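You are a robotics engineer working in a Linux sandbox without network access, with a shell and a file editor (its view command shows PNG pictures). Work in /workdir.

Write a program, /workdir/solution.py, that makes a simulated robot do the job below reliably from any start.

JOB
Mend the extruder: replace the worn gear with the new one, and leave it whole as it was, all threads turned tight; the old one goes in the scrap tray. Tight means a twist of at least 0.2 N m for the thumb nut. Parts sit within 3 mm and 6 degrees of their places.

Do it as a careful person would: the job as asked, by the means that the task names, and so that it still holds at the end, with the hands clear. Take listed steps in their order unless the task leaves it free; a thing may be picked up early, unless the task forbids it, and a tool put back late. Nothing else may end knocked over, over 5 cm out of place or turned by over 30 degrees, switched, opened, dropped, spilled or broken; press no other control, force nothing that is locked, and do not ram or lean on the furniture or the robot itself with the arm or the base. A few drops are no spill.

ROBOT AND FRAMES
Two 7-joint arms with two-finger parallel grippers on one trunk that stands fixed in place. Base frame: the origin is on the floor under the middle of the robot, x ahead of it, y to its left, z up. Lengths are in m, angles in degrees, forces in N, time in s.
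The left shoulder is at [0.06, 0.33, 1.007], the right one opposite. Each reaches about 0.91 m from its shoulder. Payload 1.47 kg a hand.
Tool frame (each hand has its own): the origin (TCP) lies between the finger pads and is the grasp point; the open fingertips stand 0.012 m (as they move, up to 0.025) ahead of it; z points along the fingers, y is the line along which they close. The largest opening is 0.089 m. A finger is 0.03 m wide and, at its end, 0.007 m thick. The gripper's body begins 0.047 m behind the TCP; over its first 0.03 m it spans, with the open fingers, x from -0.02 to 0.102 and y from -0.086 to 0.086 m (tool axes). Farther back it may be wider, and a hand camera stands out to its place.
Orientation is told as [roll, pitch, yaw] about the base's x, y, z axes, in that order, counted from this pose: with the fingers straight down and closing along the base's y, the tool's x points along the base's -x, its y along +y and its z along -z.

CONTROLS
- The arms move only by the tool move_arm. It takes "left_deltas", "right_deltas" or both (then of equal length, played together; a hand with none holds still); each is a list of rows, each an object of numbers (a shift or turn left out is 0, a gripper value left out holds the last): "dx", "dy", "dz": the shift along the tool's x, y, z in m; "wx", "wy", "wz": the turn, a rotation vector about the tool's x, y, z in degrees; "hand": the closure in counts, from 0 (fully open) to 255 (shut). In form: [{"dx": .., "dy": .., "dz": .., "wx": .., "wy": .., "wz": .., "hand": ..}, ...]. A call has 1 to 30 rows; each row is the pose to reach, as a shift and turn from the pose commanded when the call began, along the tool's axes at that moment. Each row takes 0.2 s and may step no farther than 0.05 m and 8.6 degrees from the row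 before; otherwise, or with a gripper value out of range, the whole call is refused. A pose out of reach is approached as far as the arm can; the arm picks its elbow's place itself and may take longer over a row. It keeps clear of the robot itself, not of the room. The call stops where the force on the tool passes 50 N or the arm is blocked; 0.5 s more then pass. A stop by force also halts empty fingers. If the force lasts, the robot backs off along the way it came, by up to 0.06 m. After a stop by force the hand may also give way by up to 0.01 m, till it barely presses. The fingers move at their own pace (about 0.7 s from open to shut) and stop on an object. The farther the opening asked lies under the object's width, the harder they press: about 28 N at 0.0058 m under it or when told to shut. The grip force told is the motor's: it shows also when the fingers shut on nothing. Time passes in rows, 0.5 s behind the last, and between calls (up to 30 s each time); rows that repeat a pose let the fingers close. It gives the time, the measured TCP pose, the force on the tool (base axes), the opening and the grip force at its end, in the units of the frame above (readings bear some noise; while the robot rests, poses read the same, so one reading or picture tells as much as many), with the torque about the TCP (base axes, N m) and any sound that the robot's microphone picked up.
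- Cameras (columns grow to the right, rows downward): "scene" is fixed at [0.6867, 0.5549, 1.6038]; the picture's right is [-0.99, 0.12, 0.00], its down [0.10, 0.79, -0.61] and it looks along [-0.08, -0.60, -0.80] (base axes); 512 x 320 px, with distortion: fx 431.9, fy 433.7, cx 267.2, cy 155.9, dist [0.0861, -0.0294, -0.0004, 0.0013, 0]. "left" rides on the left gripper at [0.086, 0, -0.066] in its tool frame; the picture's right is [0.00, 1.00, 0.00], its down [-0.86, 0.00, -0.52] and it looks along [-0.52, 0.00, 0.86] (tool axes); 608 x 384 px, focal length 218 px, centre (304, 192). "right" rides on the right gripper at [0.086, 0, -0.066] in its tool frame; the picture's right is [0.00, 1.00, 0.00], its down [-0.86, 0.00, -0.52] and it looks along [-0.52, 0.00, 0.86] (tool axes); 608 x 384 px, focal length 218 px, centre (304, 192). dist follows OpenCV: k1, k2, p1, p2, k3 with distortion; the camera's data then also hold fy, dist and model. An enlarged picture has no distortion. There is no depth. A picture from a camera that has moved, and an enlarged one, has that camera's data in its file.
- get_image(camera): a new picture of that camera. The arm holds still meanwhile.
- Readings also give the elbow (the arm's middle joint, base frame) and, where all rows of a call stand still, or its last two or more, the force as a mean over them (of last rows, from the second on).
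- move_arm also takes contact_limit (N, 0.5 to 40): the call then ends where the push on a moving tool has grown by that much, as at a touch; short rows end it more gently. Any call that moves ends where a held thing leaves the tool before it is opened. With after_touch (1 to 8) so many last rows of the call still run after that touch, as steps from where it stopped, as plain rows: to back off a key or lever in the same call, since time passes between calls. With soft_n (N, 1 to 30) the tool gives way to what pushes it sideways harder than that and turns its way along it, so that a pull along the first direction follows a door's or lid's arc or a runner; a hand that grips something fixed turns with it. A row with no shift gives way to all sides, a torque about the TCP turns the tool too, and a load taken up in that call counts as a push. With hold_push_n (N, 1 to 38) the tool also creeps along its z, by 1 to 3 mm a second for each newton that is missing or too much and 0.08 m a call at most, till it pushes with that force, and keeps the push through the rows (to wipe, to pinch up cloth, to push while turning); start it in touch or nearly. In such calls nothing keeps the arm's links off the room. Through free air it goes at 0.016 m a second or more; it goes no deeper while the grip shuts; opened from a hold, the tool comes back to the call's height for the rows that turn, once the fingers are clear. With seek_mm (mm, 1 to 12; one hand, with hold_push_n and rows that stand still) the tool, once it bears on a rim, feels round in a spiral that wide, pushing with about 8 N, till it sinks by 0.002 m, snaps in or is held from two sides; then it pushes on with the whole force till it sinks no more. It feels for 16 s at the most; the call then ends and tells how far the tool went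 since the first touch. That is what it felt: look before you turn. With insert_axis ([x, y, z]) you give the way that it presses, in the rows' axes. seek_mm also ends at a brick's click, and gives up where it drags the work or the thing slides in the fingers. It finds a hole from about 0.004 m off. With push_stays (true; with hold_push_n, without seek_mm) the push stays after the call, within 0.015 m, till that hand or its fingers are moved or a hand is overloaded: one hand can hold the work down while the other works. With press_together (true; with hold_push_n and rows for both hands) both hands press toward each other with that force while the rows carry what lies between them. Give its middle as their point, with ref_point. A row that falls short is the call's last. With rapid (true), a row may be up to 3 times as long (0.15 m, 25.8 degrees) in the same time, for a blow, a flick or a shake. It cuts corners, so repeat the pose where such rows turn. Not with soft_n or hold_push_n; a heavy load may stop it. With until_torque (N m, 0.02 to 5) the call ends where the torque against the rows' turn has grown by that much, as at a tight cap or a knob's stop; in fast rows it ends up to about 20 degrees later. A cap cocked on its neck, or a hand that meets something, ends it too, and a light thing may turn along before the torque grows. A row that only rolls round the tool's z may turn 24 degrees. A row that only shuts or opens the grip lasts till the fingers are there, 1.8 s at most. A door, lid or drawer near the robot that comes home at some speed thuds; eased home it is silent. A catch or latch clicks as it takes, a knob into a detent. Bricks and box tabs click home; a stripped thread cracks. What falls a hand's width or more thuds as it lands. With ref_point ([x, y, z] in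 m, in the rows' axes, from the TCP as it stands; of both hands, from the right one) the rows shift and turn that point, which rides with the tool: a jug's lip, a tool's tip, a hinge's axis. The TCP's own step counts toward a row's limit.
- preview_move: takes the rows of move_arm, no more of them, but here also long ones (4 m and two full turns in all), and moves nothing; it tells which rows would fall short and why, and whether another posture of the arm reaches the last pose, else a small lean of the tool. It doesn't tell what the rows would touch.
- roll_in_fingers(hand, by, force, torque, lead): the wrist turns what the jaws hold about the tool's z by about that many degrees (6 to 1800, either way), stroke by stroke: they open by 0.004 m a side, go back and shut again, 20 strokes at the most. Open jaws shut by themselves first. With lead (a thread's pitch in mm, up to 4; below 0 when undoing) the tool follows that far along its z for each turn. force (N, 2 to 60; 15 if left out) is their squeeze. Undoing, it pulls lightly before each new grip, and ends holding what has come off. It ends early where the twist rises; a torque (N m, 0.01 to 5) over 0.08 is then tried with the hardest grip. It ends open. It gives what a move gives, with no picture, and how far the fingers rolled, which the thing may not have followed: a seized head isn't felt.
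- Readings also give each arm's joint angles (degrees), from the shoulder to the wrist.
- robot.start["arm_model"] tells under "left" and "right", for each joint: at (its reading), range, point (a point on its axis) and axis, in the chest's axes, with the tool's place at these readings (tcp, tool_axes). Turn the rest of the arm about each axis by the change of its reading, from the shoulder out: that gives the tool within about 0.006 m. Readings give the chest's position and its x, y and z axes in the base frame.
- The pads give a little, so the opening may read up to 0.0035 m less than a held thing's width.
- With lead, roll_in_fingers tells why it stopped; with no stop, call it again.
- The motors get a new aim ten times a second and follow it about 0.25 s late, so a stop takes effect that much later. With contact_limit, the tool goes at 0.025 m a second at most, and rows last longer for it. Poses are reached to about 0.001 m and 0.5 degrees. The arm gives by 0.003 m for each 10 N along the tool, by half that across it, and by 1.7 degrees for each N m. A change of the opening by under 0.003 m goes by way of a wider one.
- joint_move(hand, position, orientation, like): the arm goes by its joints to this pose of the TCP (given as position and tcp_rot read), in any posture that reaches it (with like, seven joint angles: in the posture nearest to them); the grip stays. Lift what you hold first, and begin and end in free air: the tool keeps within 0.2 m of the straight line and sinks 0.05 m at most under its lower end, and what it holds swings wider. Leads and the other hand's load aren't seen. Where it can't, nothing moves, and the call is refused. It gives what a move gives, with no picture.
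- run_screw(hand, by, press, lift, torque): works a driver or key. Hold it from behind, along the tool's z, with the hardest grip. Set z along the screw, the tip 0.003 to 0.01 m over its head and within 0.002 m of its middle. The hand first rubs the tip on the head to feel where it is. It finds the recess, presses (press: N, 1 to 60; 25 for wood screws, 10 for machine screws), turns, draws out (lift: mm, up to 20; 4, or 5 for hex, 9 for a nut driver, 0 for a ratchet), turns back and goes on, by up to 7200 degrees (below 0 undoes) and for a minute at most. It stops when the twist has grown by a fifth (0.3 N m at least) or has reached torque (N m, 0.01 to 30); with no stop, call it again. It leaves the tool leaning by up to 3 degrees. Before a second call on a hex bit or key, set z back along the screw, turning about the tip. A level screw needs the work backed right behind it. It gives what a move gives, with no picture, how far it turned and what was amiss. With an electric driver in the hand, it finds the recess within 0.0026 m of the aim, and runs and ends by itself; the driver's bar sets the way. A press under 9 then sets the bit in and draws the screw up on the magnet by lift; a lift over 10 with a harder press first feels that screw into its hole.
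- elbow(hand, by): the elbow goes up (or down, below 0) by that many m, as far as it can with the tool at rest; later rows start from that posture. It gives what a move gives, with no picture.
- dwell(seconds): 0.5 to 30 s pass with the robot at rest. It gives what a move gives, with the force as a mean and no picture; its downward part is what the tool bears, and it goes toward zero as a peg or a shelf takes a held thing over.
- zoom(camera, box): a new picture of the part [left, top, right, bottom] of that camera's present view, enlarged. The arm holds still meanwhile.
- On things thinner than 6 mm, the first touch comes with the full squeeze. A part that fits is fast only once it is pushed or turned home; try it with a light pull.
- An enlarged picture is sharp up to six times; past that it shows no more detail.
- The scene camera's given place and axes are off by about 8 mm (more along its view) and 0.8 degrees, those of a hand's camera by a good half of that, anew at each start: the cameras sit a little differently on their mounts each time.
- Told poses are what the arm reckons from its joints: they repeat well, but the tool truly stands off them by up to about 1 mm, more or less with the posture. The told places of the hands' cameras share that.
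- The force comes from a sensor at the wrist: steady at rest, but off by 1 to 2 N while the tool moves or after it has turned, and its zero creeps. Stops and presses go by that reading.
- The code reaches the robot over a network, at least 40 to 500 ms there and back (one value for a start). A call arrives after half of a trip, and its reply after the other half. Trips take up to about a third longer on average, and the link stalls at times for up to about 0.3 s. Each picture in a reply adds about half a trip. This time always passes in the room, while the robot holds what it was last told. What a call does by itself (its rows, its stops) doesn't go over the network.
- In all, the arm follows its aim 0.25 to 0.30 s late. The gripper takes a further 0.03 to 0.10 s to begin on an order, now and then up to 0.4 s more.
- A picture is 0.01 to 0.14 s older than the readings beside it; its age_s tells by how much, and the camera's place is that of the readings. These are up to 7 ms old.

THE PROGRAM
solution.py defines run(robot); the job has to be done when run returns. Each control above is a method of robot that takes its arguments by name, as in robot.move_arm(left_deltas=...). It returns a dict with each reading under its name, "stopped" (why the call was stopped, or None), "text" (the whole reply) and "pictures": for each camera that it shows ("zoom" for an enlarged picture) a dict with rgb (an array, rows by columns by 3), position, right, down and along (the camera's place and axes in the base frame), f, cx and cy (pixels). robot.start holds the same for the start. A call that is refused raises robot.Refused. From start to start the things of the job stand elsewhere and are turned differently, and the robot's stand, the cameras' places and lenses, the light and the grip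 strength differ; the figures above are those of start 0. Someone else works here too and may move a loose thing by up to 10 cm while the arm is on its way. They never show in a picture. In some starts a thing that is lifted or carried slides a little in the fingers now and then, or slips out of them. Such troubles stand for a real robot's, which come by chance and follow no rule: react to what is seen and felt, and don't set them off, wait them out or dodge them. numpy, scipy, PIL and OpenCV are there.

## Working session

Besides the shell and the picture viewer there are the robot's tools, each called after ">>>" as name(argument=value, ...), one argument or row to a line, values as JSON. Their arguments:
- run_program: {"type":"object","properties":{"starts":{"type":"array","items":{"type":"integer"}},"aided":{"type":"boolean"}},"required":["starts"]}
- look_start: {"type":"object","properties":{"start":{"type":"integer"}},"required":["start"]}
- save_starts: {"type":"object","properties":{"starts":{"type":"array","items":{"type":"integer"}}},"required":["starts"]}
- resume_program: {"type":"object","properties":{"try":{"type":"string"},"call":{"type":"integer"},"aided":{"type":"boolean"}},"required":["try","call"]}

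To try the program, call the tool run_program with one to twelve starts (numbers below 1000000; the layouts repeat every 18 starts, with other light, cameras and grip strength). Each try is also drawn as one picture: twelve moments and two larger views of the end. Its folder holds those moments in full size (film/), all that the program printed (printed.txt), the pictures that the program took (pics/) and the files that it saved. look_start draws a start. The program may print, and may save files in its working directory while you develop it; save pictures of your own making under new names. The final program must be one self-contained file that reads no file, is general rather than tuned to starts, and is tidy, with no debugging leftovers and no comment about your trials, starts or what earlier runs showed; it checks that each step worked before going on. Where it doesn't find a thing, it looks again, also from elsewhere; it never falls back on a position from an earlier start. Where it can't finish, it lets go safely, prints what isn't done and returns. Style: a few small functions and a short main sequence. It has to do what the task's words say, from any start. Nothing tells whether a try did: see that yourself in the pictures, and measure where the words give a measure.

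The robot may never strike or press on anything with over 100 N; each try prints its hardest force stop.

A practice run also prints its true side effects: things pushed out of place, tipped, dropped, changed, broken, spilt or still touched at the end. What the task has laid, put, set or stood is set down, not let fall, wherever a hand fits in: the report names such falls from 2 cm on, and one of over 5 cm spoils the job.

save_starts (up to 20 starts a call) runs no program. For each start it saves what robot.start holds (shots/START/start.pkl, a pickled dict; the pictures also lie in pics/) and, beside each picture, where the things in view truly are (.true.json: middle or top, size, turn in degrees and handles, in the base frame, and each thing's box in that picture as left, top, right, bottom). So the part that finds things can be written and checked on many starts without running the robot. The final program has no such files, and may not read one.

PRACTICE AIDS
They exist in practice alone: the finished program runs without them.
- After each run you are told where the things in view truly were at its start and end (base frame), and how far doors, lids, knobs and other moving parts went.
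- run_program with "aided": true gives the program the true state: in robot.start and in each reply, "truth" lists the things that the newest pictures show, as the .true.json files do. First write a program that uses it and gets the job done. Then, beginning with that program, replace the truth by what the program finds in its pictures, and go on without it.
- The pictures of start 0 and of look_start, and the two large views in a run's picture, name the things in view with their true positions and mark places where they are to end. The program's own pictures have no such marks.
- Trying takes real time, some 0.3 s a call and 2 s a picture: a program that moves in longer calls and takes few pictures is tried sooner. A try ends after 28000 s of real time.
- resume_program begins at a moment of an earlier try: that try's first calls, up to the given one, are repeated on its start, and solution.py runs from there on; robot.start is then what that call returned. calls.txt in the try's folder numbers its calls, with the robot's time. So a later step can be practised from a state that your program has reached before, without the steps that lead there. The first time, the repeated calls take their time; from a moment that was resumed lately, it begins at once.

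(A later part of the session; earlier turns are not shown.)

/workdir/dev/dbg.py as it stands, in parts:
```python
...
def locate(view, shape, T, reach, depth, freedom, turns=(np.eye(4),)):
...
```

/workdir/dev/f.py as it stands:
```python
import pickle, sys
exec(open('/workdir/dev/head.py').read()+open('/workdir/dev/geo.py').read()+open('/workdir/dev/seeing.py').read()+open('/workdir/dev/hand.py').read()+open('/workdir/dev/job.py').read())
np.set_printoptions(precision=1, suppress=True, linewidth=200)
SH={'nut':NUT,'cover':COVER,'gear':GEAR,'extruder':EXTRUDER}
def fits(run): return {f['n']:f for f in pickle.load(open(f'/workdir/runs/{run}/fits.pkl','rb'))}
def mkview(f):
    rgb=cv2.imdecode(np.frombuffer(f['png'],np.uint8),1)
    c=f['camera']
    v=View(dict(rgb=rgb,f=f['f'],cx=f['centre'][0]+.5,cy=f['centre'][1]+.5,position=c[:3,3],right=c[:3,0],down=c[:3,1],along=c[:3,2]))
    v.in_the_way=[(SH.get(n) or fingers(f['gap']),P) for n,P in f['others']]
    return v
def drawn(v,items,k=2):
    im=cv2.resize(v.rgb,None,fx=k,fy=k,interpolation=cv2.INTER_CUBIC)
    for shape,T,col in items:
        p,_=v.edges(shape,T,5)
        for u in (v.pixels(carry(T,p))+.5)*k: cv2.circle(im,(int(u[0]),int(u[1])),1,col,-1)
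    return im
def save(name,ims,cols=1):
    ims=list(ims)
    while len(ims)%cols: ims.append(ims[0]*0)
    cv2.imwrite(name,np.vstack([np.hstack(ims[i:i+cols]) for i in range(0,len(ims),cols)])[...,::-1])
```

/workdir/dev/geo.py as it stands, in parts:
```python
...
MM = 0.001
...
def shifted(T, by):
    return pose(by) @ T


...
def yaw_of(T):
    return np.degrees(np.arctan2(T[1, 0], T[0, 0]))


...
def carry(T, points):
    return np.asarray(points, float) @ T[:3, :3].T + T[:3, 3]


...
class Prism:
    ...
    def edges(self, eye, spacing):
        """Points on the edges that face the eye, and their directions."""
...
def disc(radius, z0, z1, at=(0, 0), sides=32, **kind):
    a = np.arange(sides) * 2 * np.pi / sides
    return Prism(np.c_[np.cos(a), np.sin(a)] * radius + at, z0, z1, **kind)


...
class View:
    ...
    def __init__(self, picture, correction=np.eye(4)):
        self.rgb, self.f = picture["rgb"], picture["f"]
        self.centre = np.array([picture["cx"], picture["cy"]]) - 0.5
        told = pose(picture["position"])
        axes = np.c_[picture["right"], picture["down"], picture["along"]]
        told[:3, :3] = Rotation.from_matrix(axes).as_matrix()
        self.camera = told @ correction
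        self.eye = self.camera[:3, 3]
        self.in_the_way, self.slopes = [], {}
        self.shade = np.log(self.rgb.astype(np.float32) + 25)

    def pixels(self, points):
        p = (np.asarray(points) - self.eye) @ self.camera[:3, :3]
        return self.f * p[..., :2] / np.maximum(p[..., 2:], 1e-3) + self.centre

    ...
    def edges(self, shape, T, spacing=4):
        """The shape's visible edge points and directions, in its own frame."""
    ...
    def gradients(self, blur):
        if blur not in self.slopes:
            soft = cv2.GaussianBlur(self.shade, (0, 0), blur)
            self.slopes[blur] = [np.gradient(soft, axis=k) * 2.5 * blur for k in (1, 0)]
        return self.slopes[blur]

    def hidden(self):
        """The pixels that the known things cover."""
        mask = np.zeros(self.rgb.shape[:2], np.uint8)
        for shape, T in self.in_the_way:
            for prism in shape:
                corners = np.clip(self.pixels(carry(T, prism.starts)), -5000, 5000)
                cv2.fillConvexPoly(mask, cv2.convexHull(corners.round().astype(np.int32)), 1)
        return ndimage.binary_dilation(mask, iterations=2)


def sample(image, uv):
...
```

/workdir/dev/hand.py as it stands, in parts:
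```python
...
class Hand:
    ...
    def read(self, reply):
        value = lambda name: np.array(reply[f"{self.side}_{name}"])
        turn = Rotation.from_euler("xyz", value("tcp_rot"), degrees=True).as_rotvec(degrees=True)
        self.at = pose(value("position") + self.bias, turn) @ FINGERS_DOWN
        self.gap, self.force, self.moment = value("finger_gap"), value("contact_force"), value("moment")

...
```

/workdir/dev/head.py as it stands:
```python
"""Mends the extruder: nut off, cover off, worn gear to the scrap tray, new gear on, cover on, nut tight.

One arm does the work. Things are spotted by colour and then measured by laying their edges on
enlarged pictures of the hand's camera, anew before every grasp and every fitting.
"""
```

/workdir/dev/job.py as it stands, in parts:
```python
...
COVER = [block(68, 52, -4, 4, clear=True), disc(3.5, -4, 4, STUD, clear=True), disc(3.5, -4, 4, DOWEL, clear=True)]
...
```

View /workdir/s1.png

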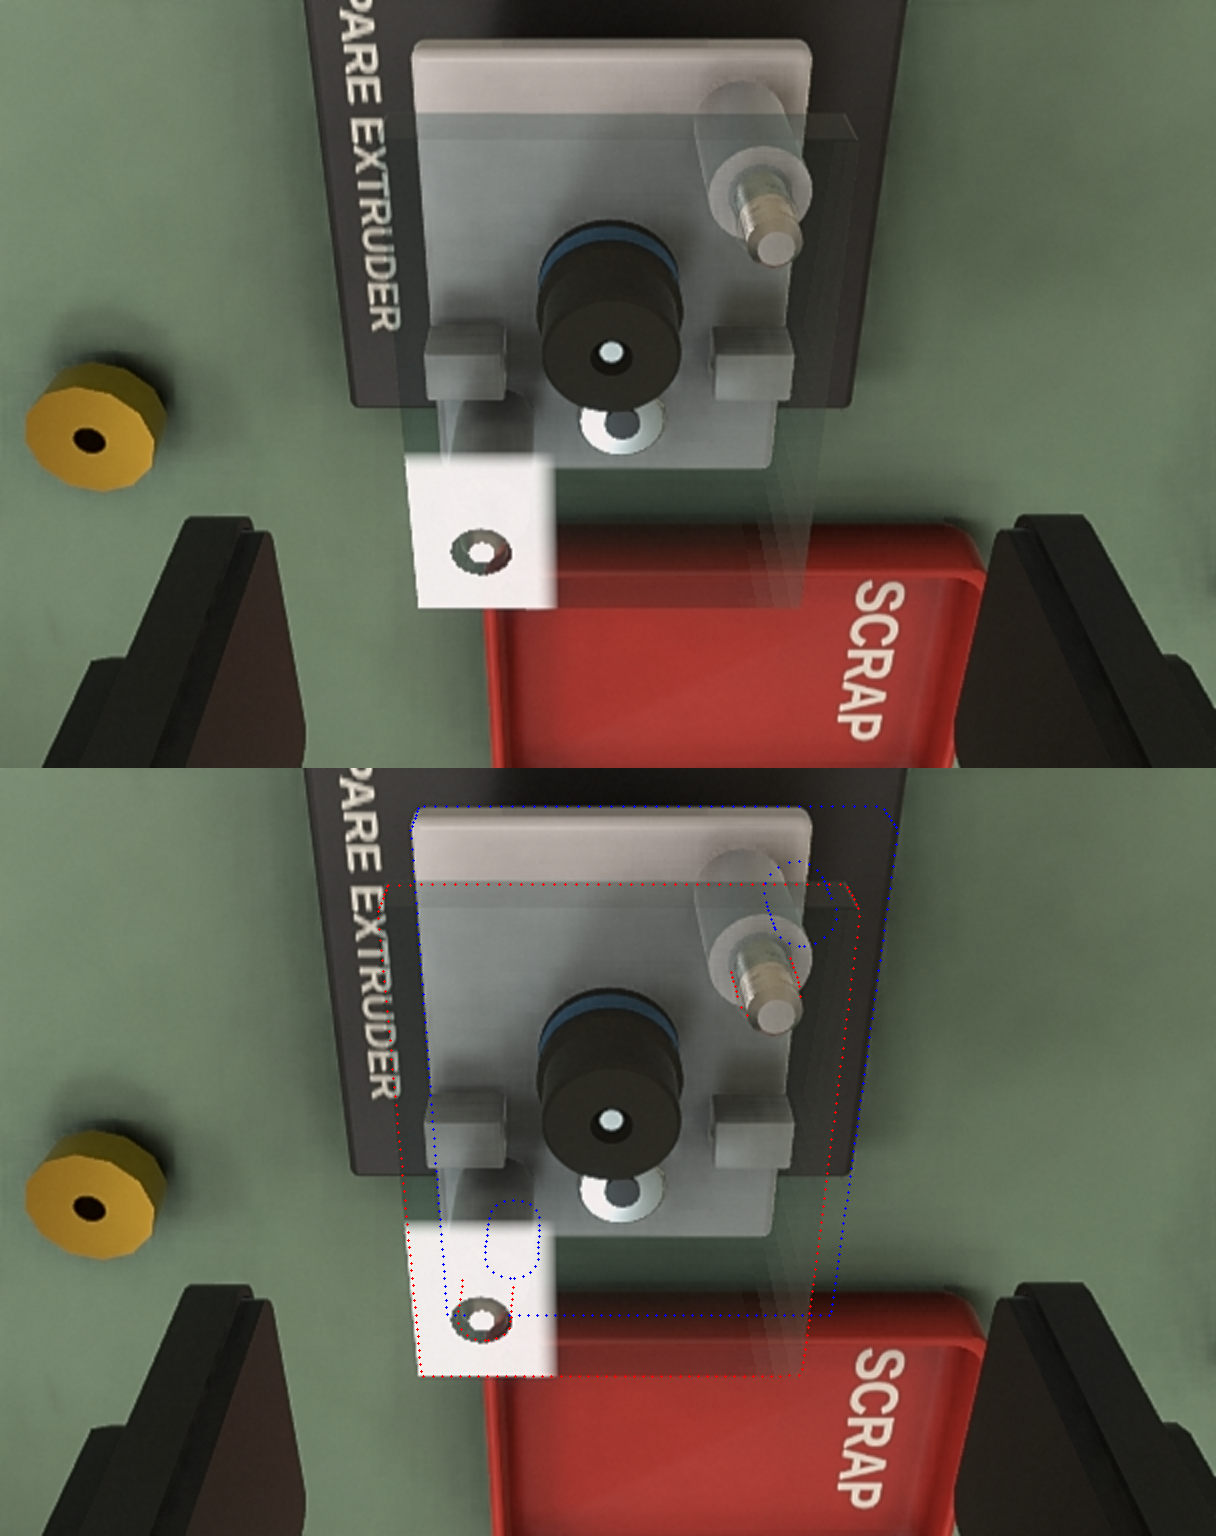

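```bash
cd /workdir/dev; grep -m3 "STOP" ../runs/007_start1/calls.txt ../runs/007_start1/log.txt | cut -c1-200; head -c 1500 ../runs/007_start1/calls.txt; sed -n 107,108p ../runs/007_start1/calls.txt | cut -c1-900; sed -n '76,96p' ../runs/007_start1/log.txt | cut -c1-220 | grep -v settle
```

```text
../runs/007_start1/log.txt:  #90 t151 on_thread<undo_nut n7 h {'contact_limit': 3} p[600.6  27.2 862.8] r[0.1, 0.0, -83.7] F[-0.4, 0.0, 0.0] Mz0.02 gap25.9 STOP stopped in row 5 (left hand): the force
../runs/007_start1/log.txt:  #107 t179 lower<set_down<lay_aside n7 h {'contact_limit': 3} p[455.4  51.2 767.9] r[0.1, 0.2, -89.9] F[0.0, -0.1, -0.2] Mz0.0 gap25.9 STOP stopped in row 6 (left hand): th
../runs/007_start1/log.txt:  #216 t380 travel<approach<take n10 h65  p[593.9   9.8 851. ] r[-1.3, 30.4, -138.1] F[-0.8, -0.4, 3.6] Mz0.03 gap69.1 STOP stopped in row 10 (left hand): the force on the t
1 2.6 s joint_move
2 4.2 s joint_move
3 5.8 s move_arm
4 6.0 s zoom
5 7.6 s move_arm
6 9.6 s move_arm
7 9.8 s get_image
8 10.3 s zoom
9 22.2 s move_arm
10 23.4 s move_arm
11 23.7 s get_image
12 24.1 s zoom
13 25.4 s move_arm
14 27.0 s move_arm
15 27.3 s zoom
16 29.6 s move_arm
17 30.6 s move_arm
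18 31.6 s move_arm
19 32.5 s move_arm
20 35.1 s move_arm
21 35.4 s zoom
22 37.3 s move_arm
23 38.5 s move_arm
24 38.7 s zoom
25 41.0 s move_arm
26 42.0 s move_arm
27 43.0 s move_arm
28 44.0 s move_arm
29 46.6 s move_arm
30 47.8 s move_arm
31 48.8 s move_arm
32 49.0 s zoom
33 51.2 s move_arm
34 52.2 s move_arm
35 53.2 s move_arm
36 54.2 s move_arm
37 55.6 s move_arm
38 56.6 s move_arm
39 59.4 s move_arm
40 60.4 s move_arm
41 63.4 s move_arm
42 64.8 s move_arm
43 68.5 s move_arm
44 68.8 s zoom
45 70.8 s move_arm
46 71.8 s move_arm
47 72.8 s move_arm
48 73.8 s move_arm
49 75.2 s move_arm
50 78.8 s move_arm
51 80.2 s move_arm
52 83.6 s move_arm
53 83.8 s zoom
54 85.8 s move_arm
55 86.8 s move_arm
56 87.7 s move_arm
57 88.8 s move_arm
58 90.1 s move_arm
59 93.8 s move_arm
60 95.1 s move_arm
61 98.6 s move_arm
62 98.8 s zoom
63 100.7 s move_arm
64 101.7 s move_arm
65 102.7 s move_arm
66 103.8 s move_arm
67 105.1 s move_arm
68 108.7 s move_arm
69 110.2 s move_arm
70 114.0 s move_arm
71 114.2 s zoom
72 116.5 s move_arm
73 117.9 s move_arm
74 121.5 s move_arm
75 123.0 s move_arm
76 126.5 s move_arm
77 126.8 s zoom
78 128.7 s move_arm
79 129.6 s move_arm
80 130.6 s move_arm
81 131.6 s move_arm
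107 178.7 s move_arm
108 180.9 s move_arm
  #82 t133 grip<close_on<regrip_nut<undo_nut n2 h255  p[601.1  27.2 862.1] r[-0.1, 0.1, 6.1] F[-0.2, 0.2, 0.0] Mz0.01 gap25.9
  #83 t137 roll<turn_nut<undo_nut n14 h  p[600.7  26.9 862.8] r[0.1, -0.1, -83.9] F[0.5, 1.1, -0.2] Mz0.0 gap25.9
  #84 t138 grip<regrip_nut<undo_nut n2 h143  p[600.7  26.8 862.8] r[0.1, -0.1, -83.9] F[0.3, 0.1, -0.3] Mz-0.02 gap38.7
  #85 t142 roll<regrip_nut<undo_nut n14 h  p[601.2  27.  862.4] r[0.0, 0.2, 15.3] F[0.0, -0.2, -0.2] Mz0.0 gap38.7
FIT #86 nut sight<regrip_nut<undo_nut share 0.98 at [601.2  27.  840.7] yaw -128.9 lean 0.0 moved [ 0.1 -0.2  0. ] intool [ 0.2  0.5 21.3] true ([0.601, 0.027, 0.841], 51.0, 0) cpu 0.9 bias [ 0.4 -0.4 -0.4]
  #88 t146 grip<close_on<regrip_nut<undo_nut n2 h255  p[600.5  27.  862.2] r[0.0, 0.2, 6.2] F[-0.4, 0.0, -0.1] Mz0.01 gap25.9
  #89 t149 roll<turn_nut<undo_nut n14 h  p[600.6  27.1 862.8] r[0.1, 0.0, -83.6] F[0.0, 0.1, -0.1] Mz-0.02 gap25.9
  #90 t151 on_thread<undo_nut n7 h {'contact_limit': 3} p[600.6  27.2 862.8] r[0.1, 0.0, -83.7] F[-0.4, 0.0, 0.0] Mz0.02 gap25.9 STOP stopped in row 5 (left hand): the force on the tool changed by as much as was asked; t
  #91 t152 on_thread<undo_nut n1 h  p[600.6  27.2 862.7] r[0.1, 0.0, -83.8] F[-0.3, -0.2, 0.1] Mz0.0 gap25.9
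  #92 t153 grip<regrip_nut<undo_nut n2 h143  p[600.7  27.2 863. ] r[0.1, 0.0, -83.8] F[0.1, -0.1, 0.0] Mz0.0 gap38.7
  #93 t157 roll<regrip_nut<undo_nut n14 h  p[600.6  27.4 862.9] r[-0.2, 0.1, 15.7] F[-0.2, 0.0, 0.2] Mz0.03 gap38.7
FIT #94 nut sight<regrip_nut<undo_nut share 0.98 at [601.3  27.1 841.5] yaw -129.0 lean 0.0 moved [0.  0.1 0. ] intool [-0.  -0.3 21. ] true ([0.601, 0.027, 0.842], -39.0, 0) cpu 0.7 bias [ 0.6  0.1 -0.5]
  #96 t161 grip<close_on<regrip_nut<undo_nut n2 h255  p[600.8  27.1 863. ] r[0.1, -0.1, 5.9] F[-0.4, -0.3, 0.4] Mz0.02 gap25.9
  #97 t164 roll<turn_nut<undo_nut n14 h  p[601.2  26.9 864.2] r[0.0, 0.0, -83.8] F[-0.2, -0.2, 0.2] Mz0.0 gap25.9
  #98 t166 on_thread<undo_nut n7 h {'contact_limit': 3} p[601.2  26.7 866.4] r[0.0, 0.0, -84.0] F[0.0, 0.2, -0.5] Mz0.0 gap25.9
```

```bash
cd /workdir/dev
python3 - <<'E'
exec(open('/workdir/dev/f.py').read())
F=fits('007_start1')
RN=[disc(12.8, -2, 7), disc(7, -7, -2), disc(3.3, 7, 7.01), disc(3.3, -7.01, -7)]
for n,f in F.items():
    if f['name']=='nut':
        v=mkview(f); R,s=locate(v,RN,f['guess'],f['reach'],f['depth'],f['freedom'][:5]+(0,))
        print(n,round(s,2),round(f['share'],2),(R-f['R'])[:3,3]*1000)
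E
```

```text
15 0.86 0.97 [ 0.4  0.  -0.9]
21 0.9 1.0 [ 0.3 -0.  -0.4]
24 0.86 0.94 [ 0.4  0.  -0.7]
32 0.83 0.96 [ 0.5  0.2 -0.7]
44 0.83 0.94 [ 0.5  0.1 -0.4]
53 0.83 0.94 [ 0.5  0.1 -0.5]
62 0.83 0.96 [ 0.5  0.1 -0.5]
71 0.83 0.97 [ 0.6  0.2 -0.6]
77 0.83 0.98 [ 0.5  0.1 -0.5]
86 0.84 0.98 [ 0.5  0.2 -0.5]
94 0.83 0.98 [ 0.5  0.2 -0.5]
100 0.89 1.0 [ 0. -0. -0.]
105 0.9 1.0 [ 0.  -0.1 -0.1]
110 0.94 0.99 [ 0.  -0.4 -0.5]
```

```bash
cd /workdir/dev; python3 - <<'E'
s=open('geo.py').read()
s=s.replace("""        self.in_the_way, self.slopes = [], {}
        self.shade = np.log(self.rgb.astype(np.float32) + 25)
""","""        self.in_the_way, self.slopes = [], {}
        self.gain = np.ones(self.rgb.shape[:2] + (1,), np.float32)
""")
s=s.replace("""        if blur not in self.slopes:
            soft = cv2.GaussianBlur(self.shade, (0, 0), blur)
            self.slopes[blur] = [np.gradient(soft, axis=k) * 2.5 * blur for k in (1, 0)]
        return self.slopes[blur]
""","""        if blur not in self.slopes:
            soft = cv2.GaussianBlur(np.log(self.rgb.astype(np.float32) + 25), (0, 0), 0.7)
            slopes = [np.gradient(soft, axis=k) * self.gain * 2.5 * blur for k in (1, 0)]
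            self.slopes[blur] = [cv2.GaussianBlur(g, (0, 0), np.sqrt(blur ** 2 - 0.5)) for g in slopes]
        return self.slopes[blur]

    def bring_out_faint_edges(self):
        \"\"\"For a clear thing: raises the contrast, and blanks the edges of what is known to lie behind it.\"\"\"
        blank = np.zeros(self.rgb.shape[:2], bool)
        for shape, T in self.in_the_way:
            u, v = self.pixels(carry(T, self.edges(shape, T, spacing=1)[0])).round().astype(int).T
            blank[v, u] = True
        self.gain = 2.5 * ~ndimage.binary_dilation(blank, iterations=4)[..., None].astype(bool) * self.gain
        self.gain = self.gain.astype(np.float32)
""")
open('geo.py','w').write(s)
E
python3 - <<'E'
exec(open('/workdir/dev/f.py').read())
F=fits('007_start1'); f=F[113]; v=mkview(f)
v.bring_out_faint_edges()
for g in [(0,0,0),(2,2,0),(-3,1,2),(3,-3,-2)]:
  R,s=locate(v,COVER,shifted(f['guess'],np.array(g)*MM),0.005,0.006,f['freedom'],f['turns'])
  print(s,(R-f['guess'])[:3,3]*1000,yaw_of(R))
gx,gy=v.gradients(1.0); m=np.sqrt((gx**2+gy**2).sum(2)); m=m/(m+.15)
save('/workdir/s1.png',[cv2.resize(np.dstack([(m*255).astype(np.uint8)]*3),None,fx=2,fy=2)])
E
```

```text
0.7607361963190185 [0.3 0.7 0.8] -135.09260088471189
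0.7576687116564417 [0.3 0.6 0.7] -135.1039995714384
0.7553516819571865 [0.3 0.7 0.8] -135.0687028452999
0.754601226993865 [0.3 0.7 0.8] -135.0846791542685
```

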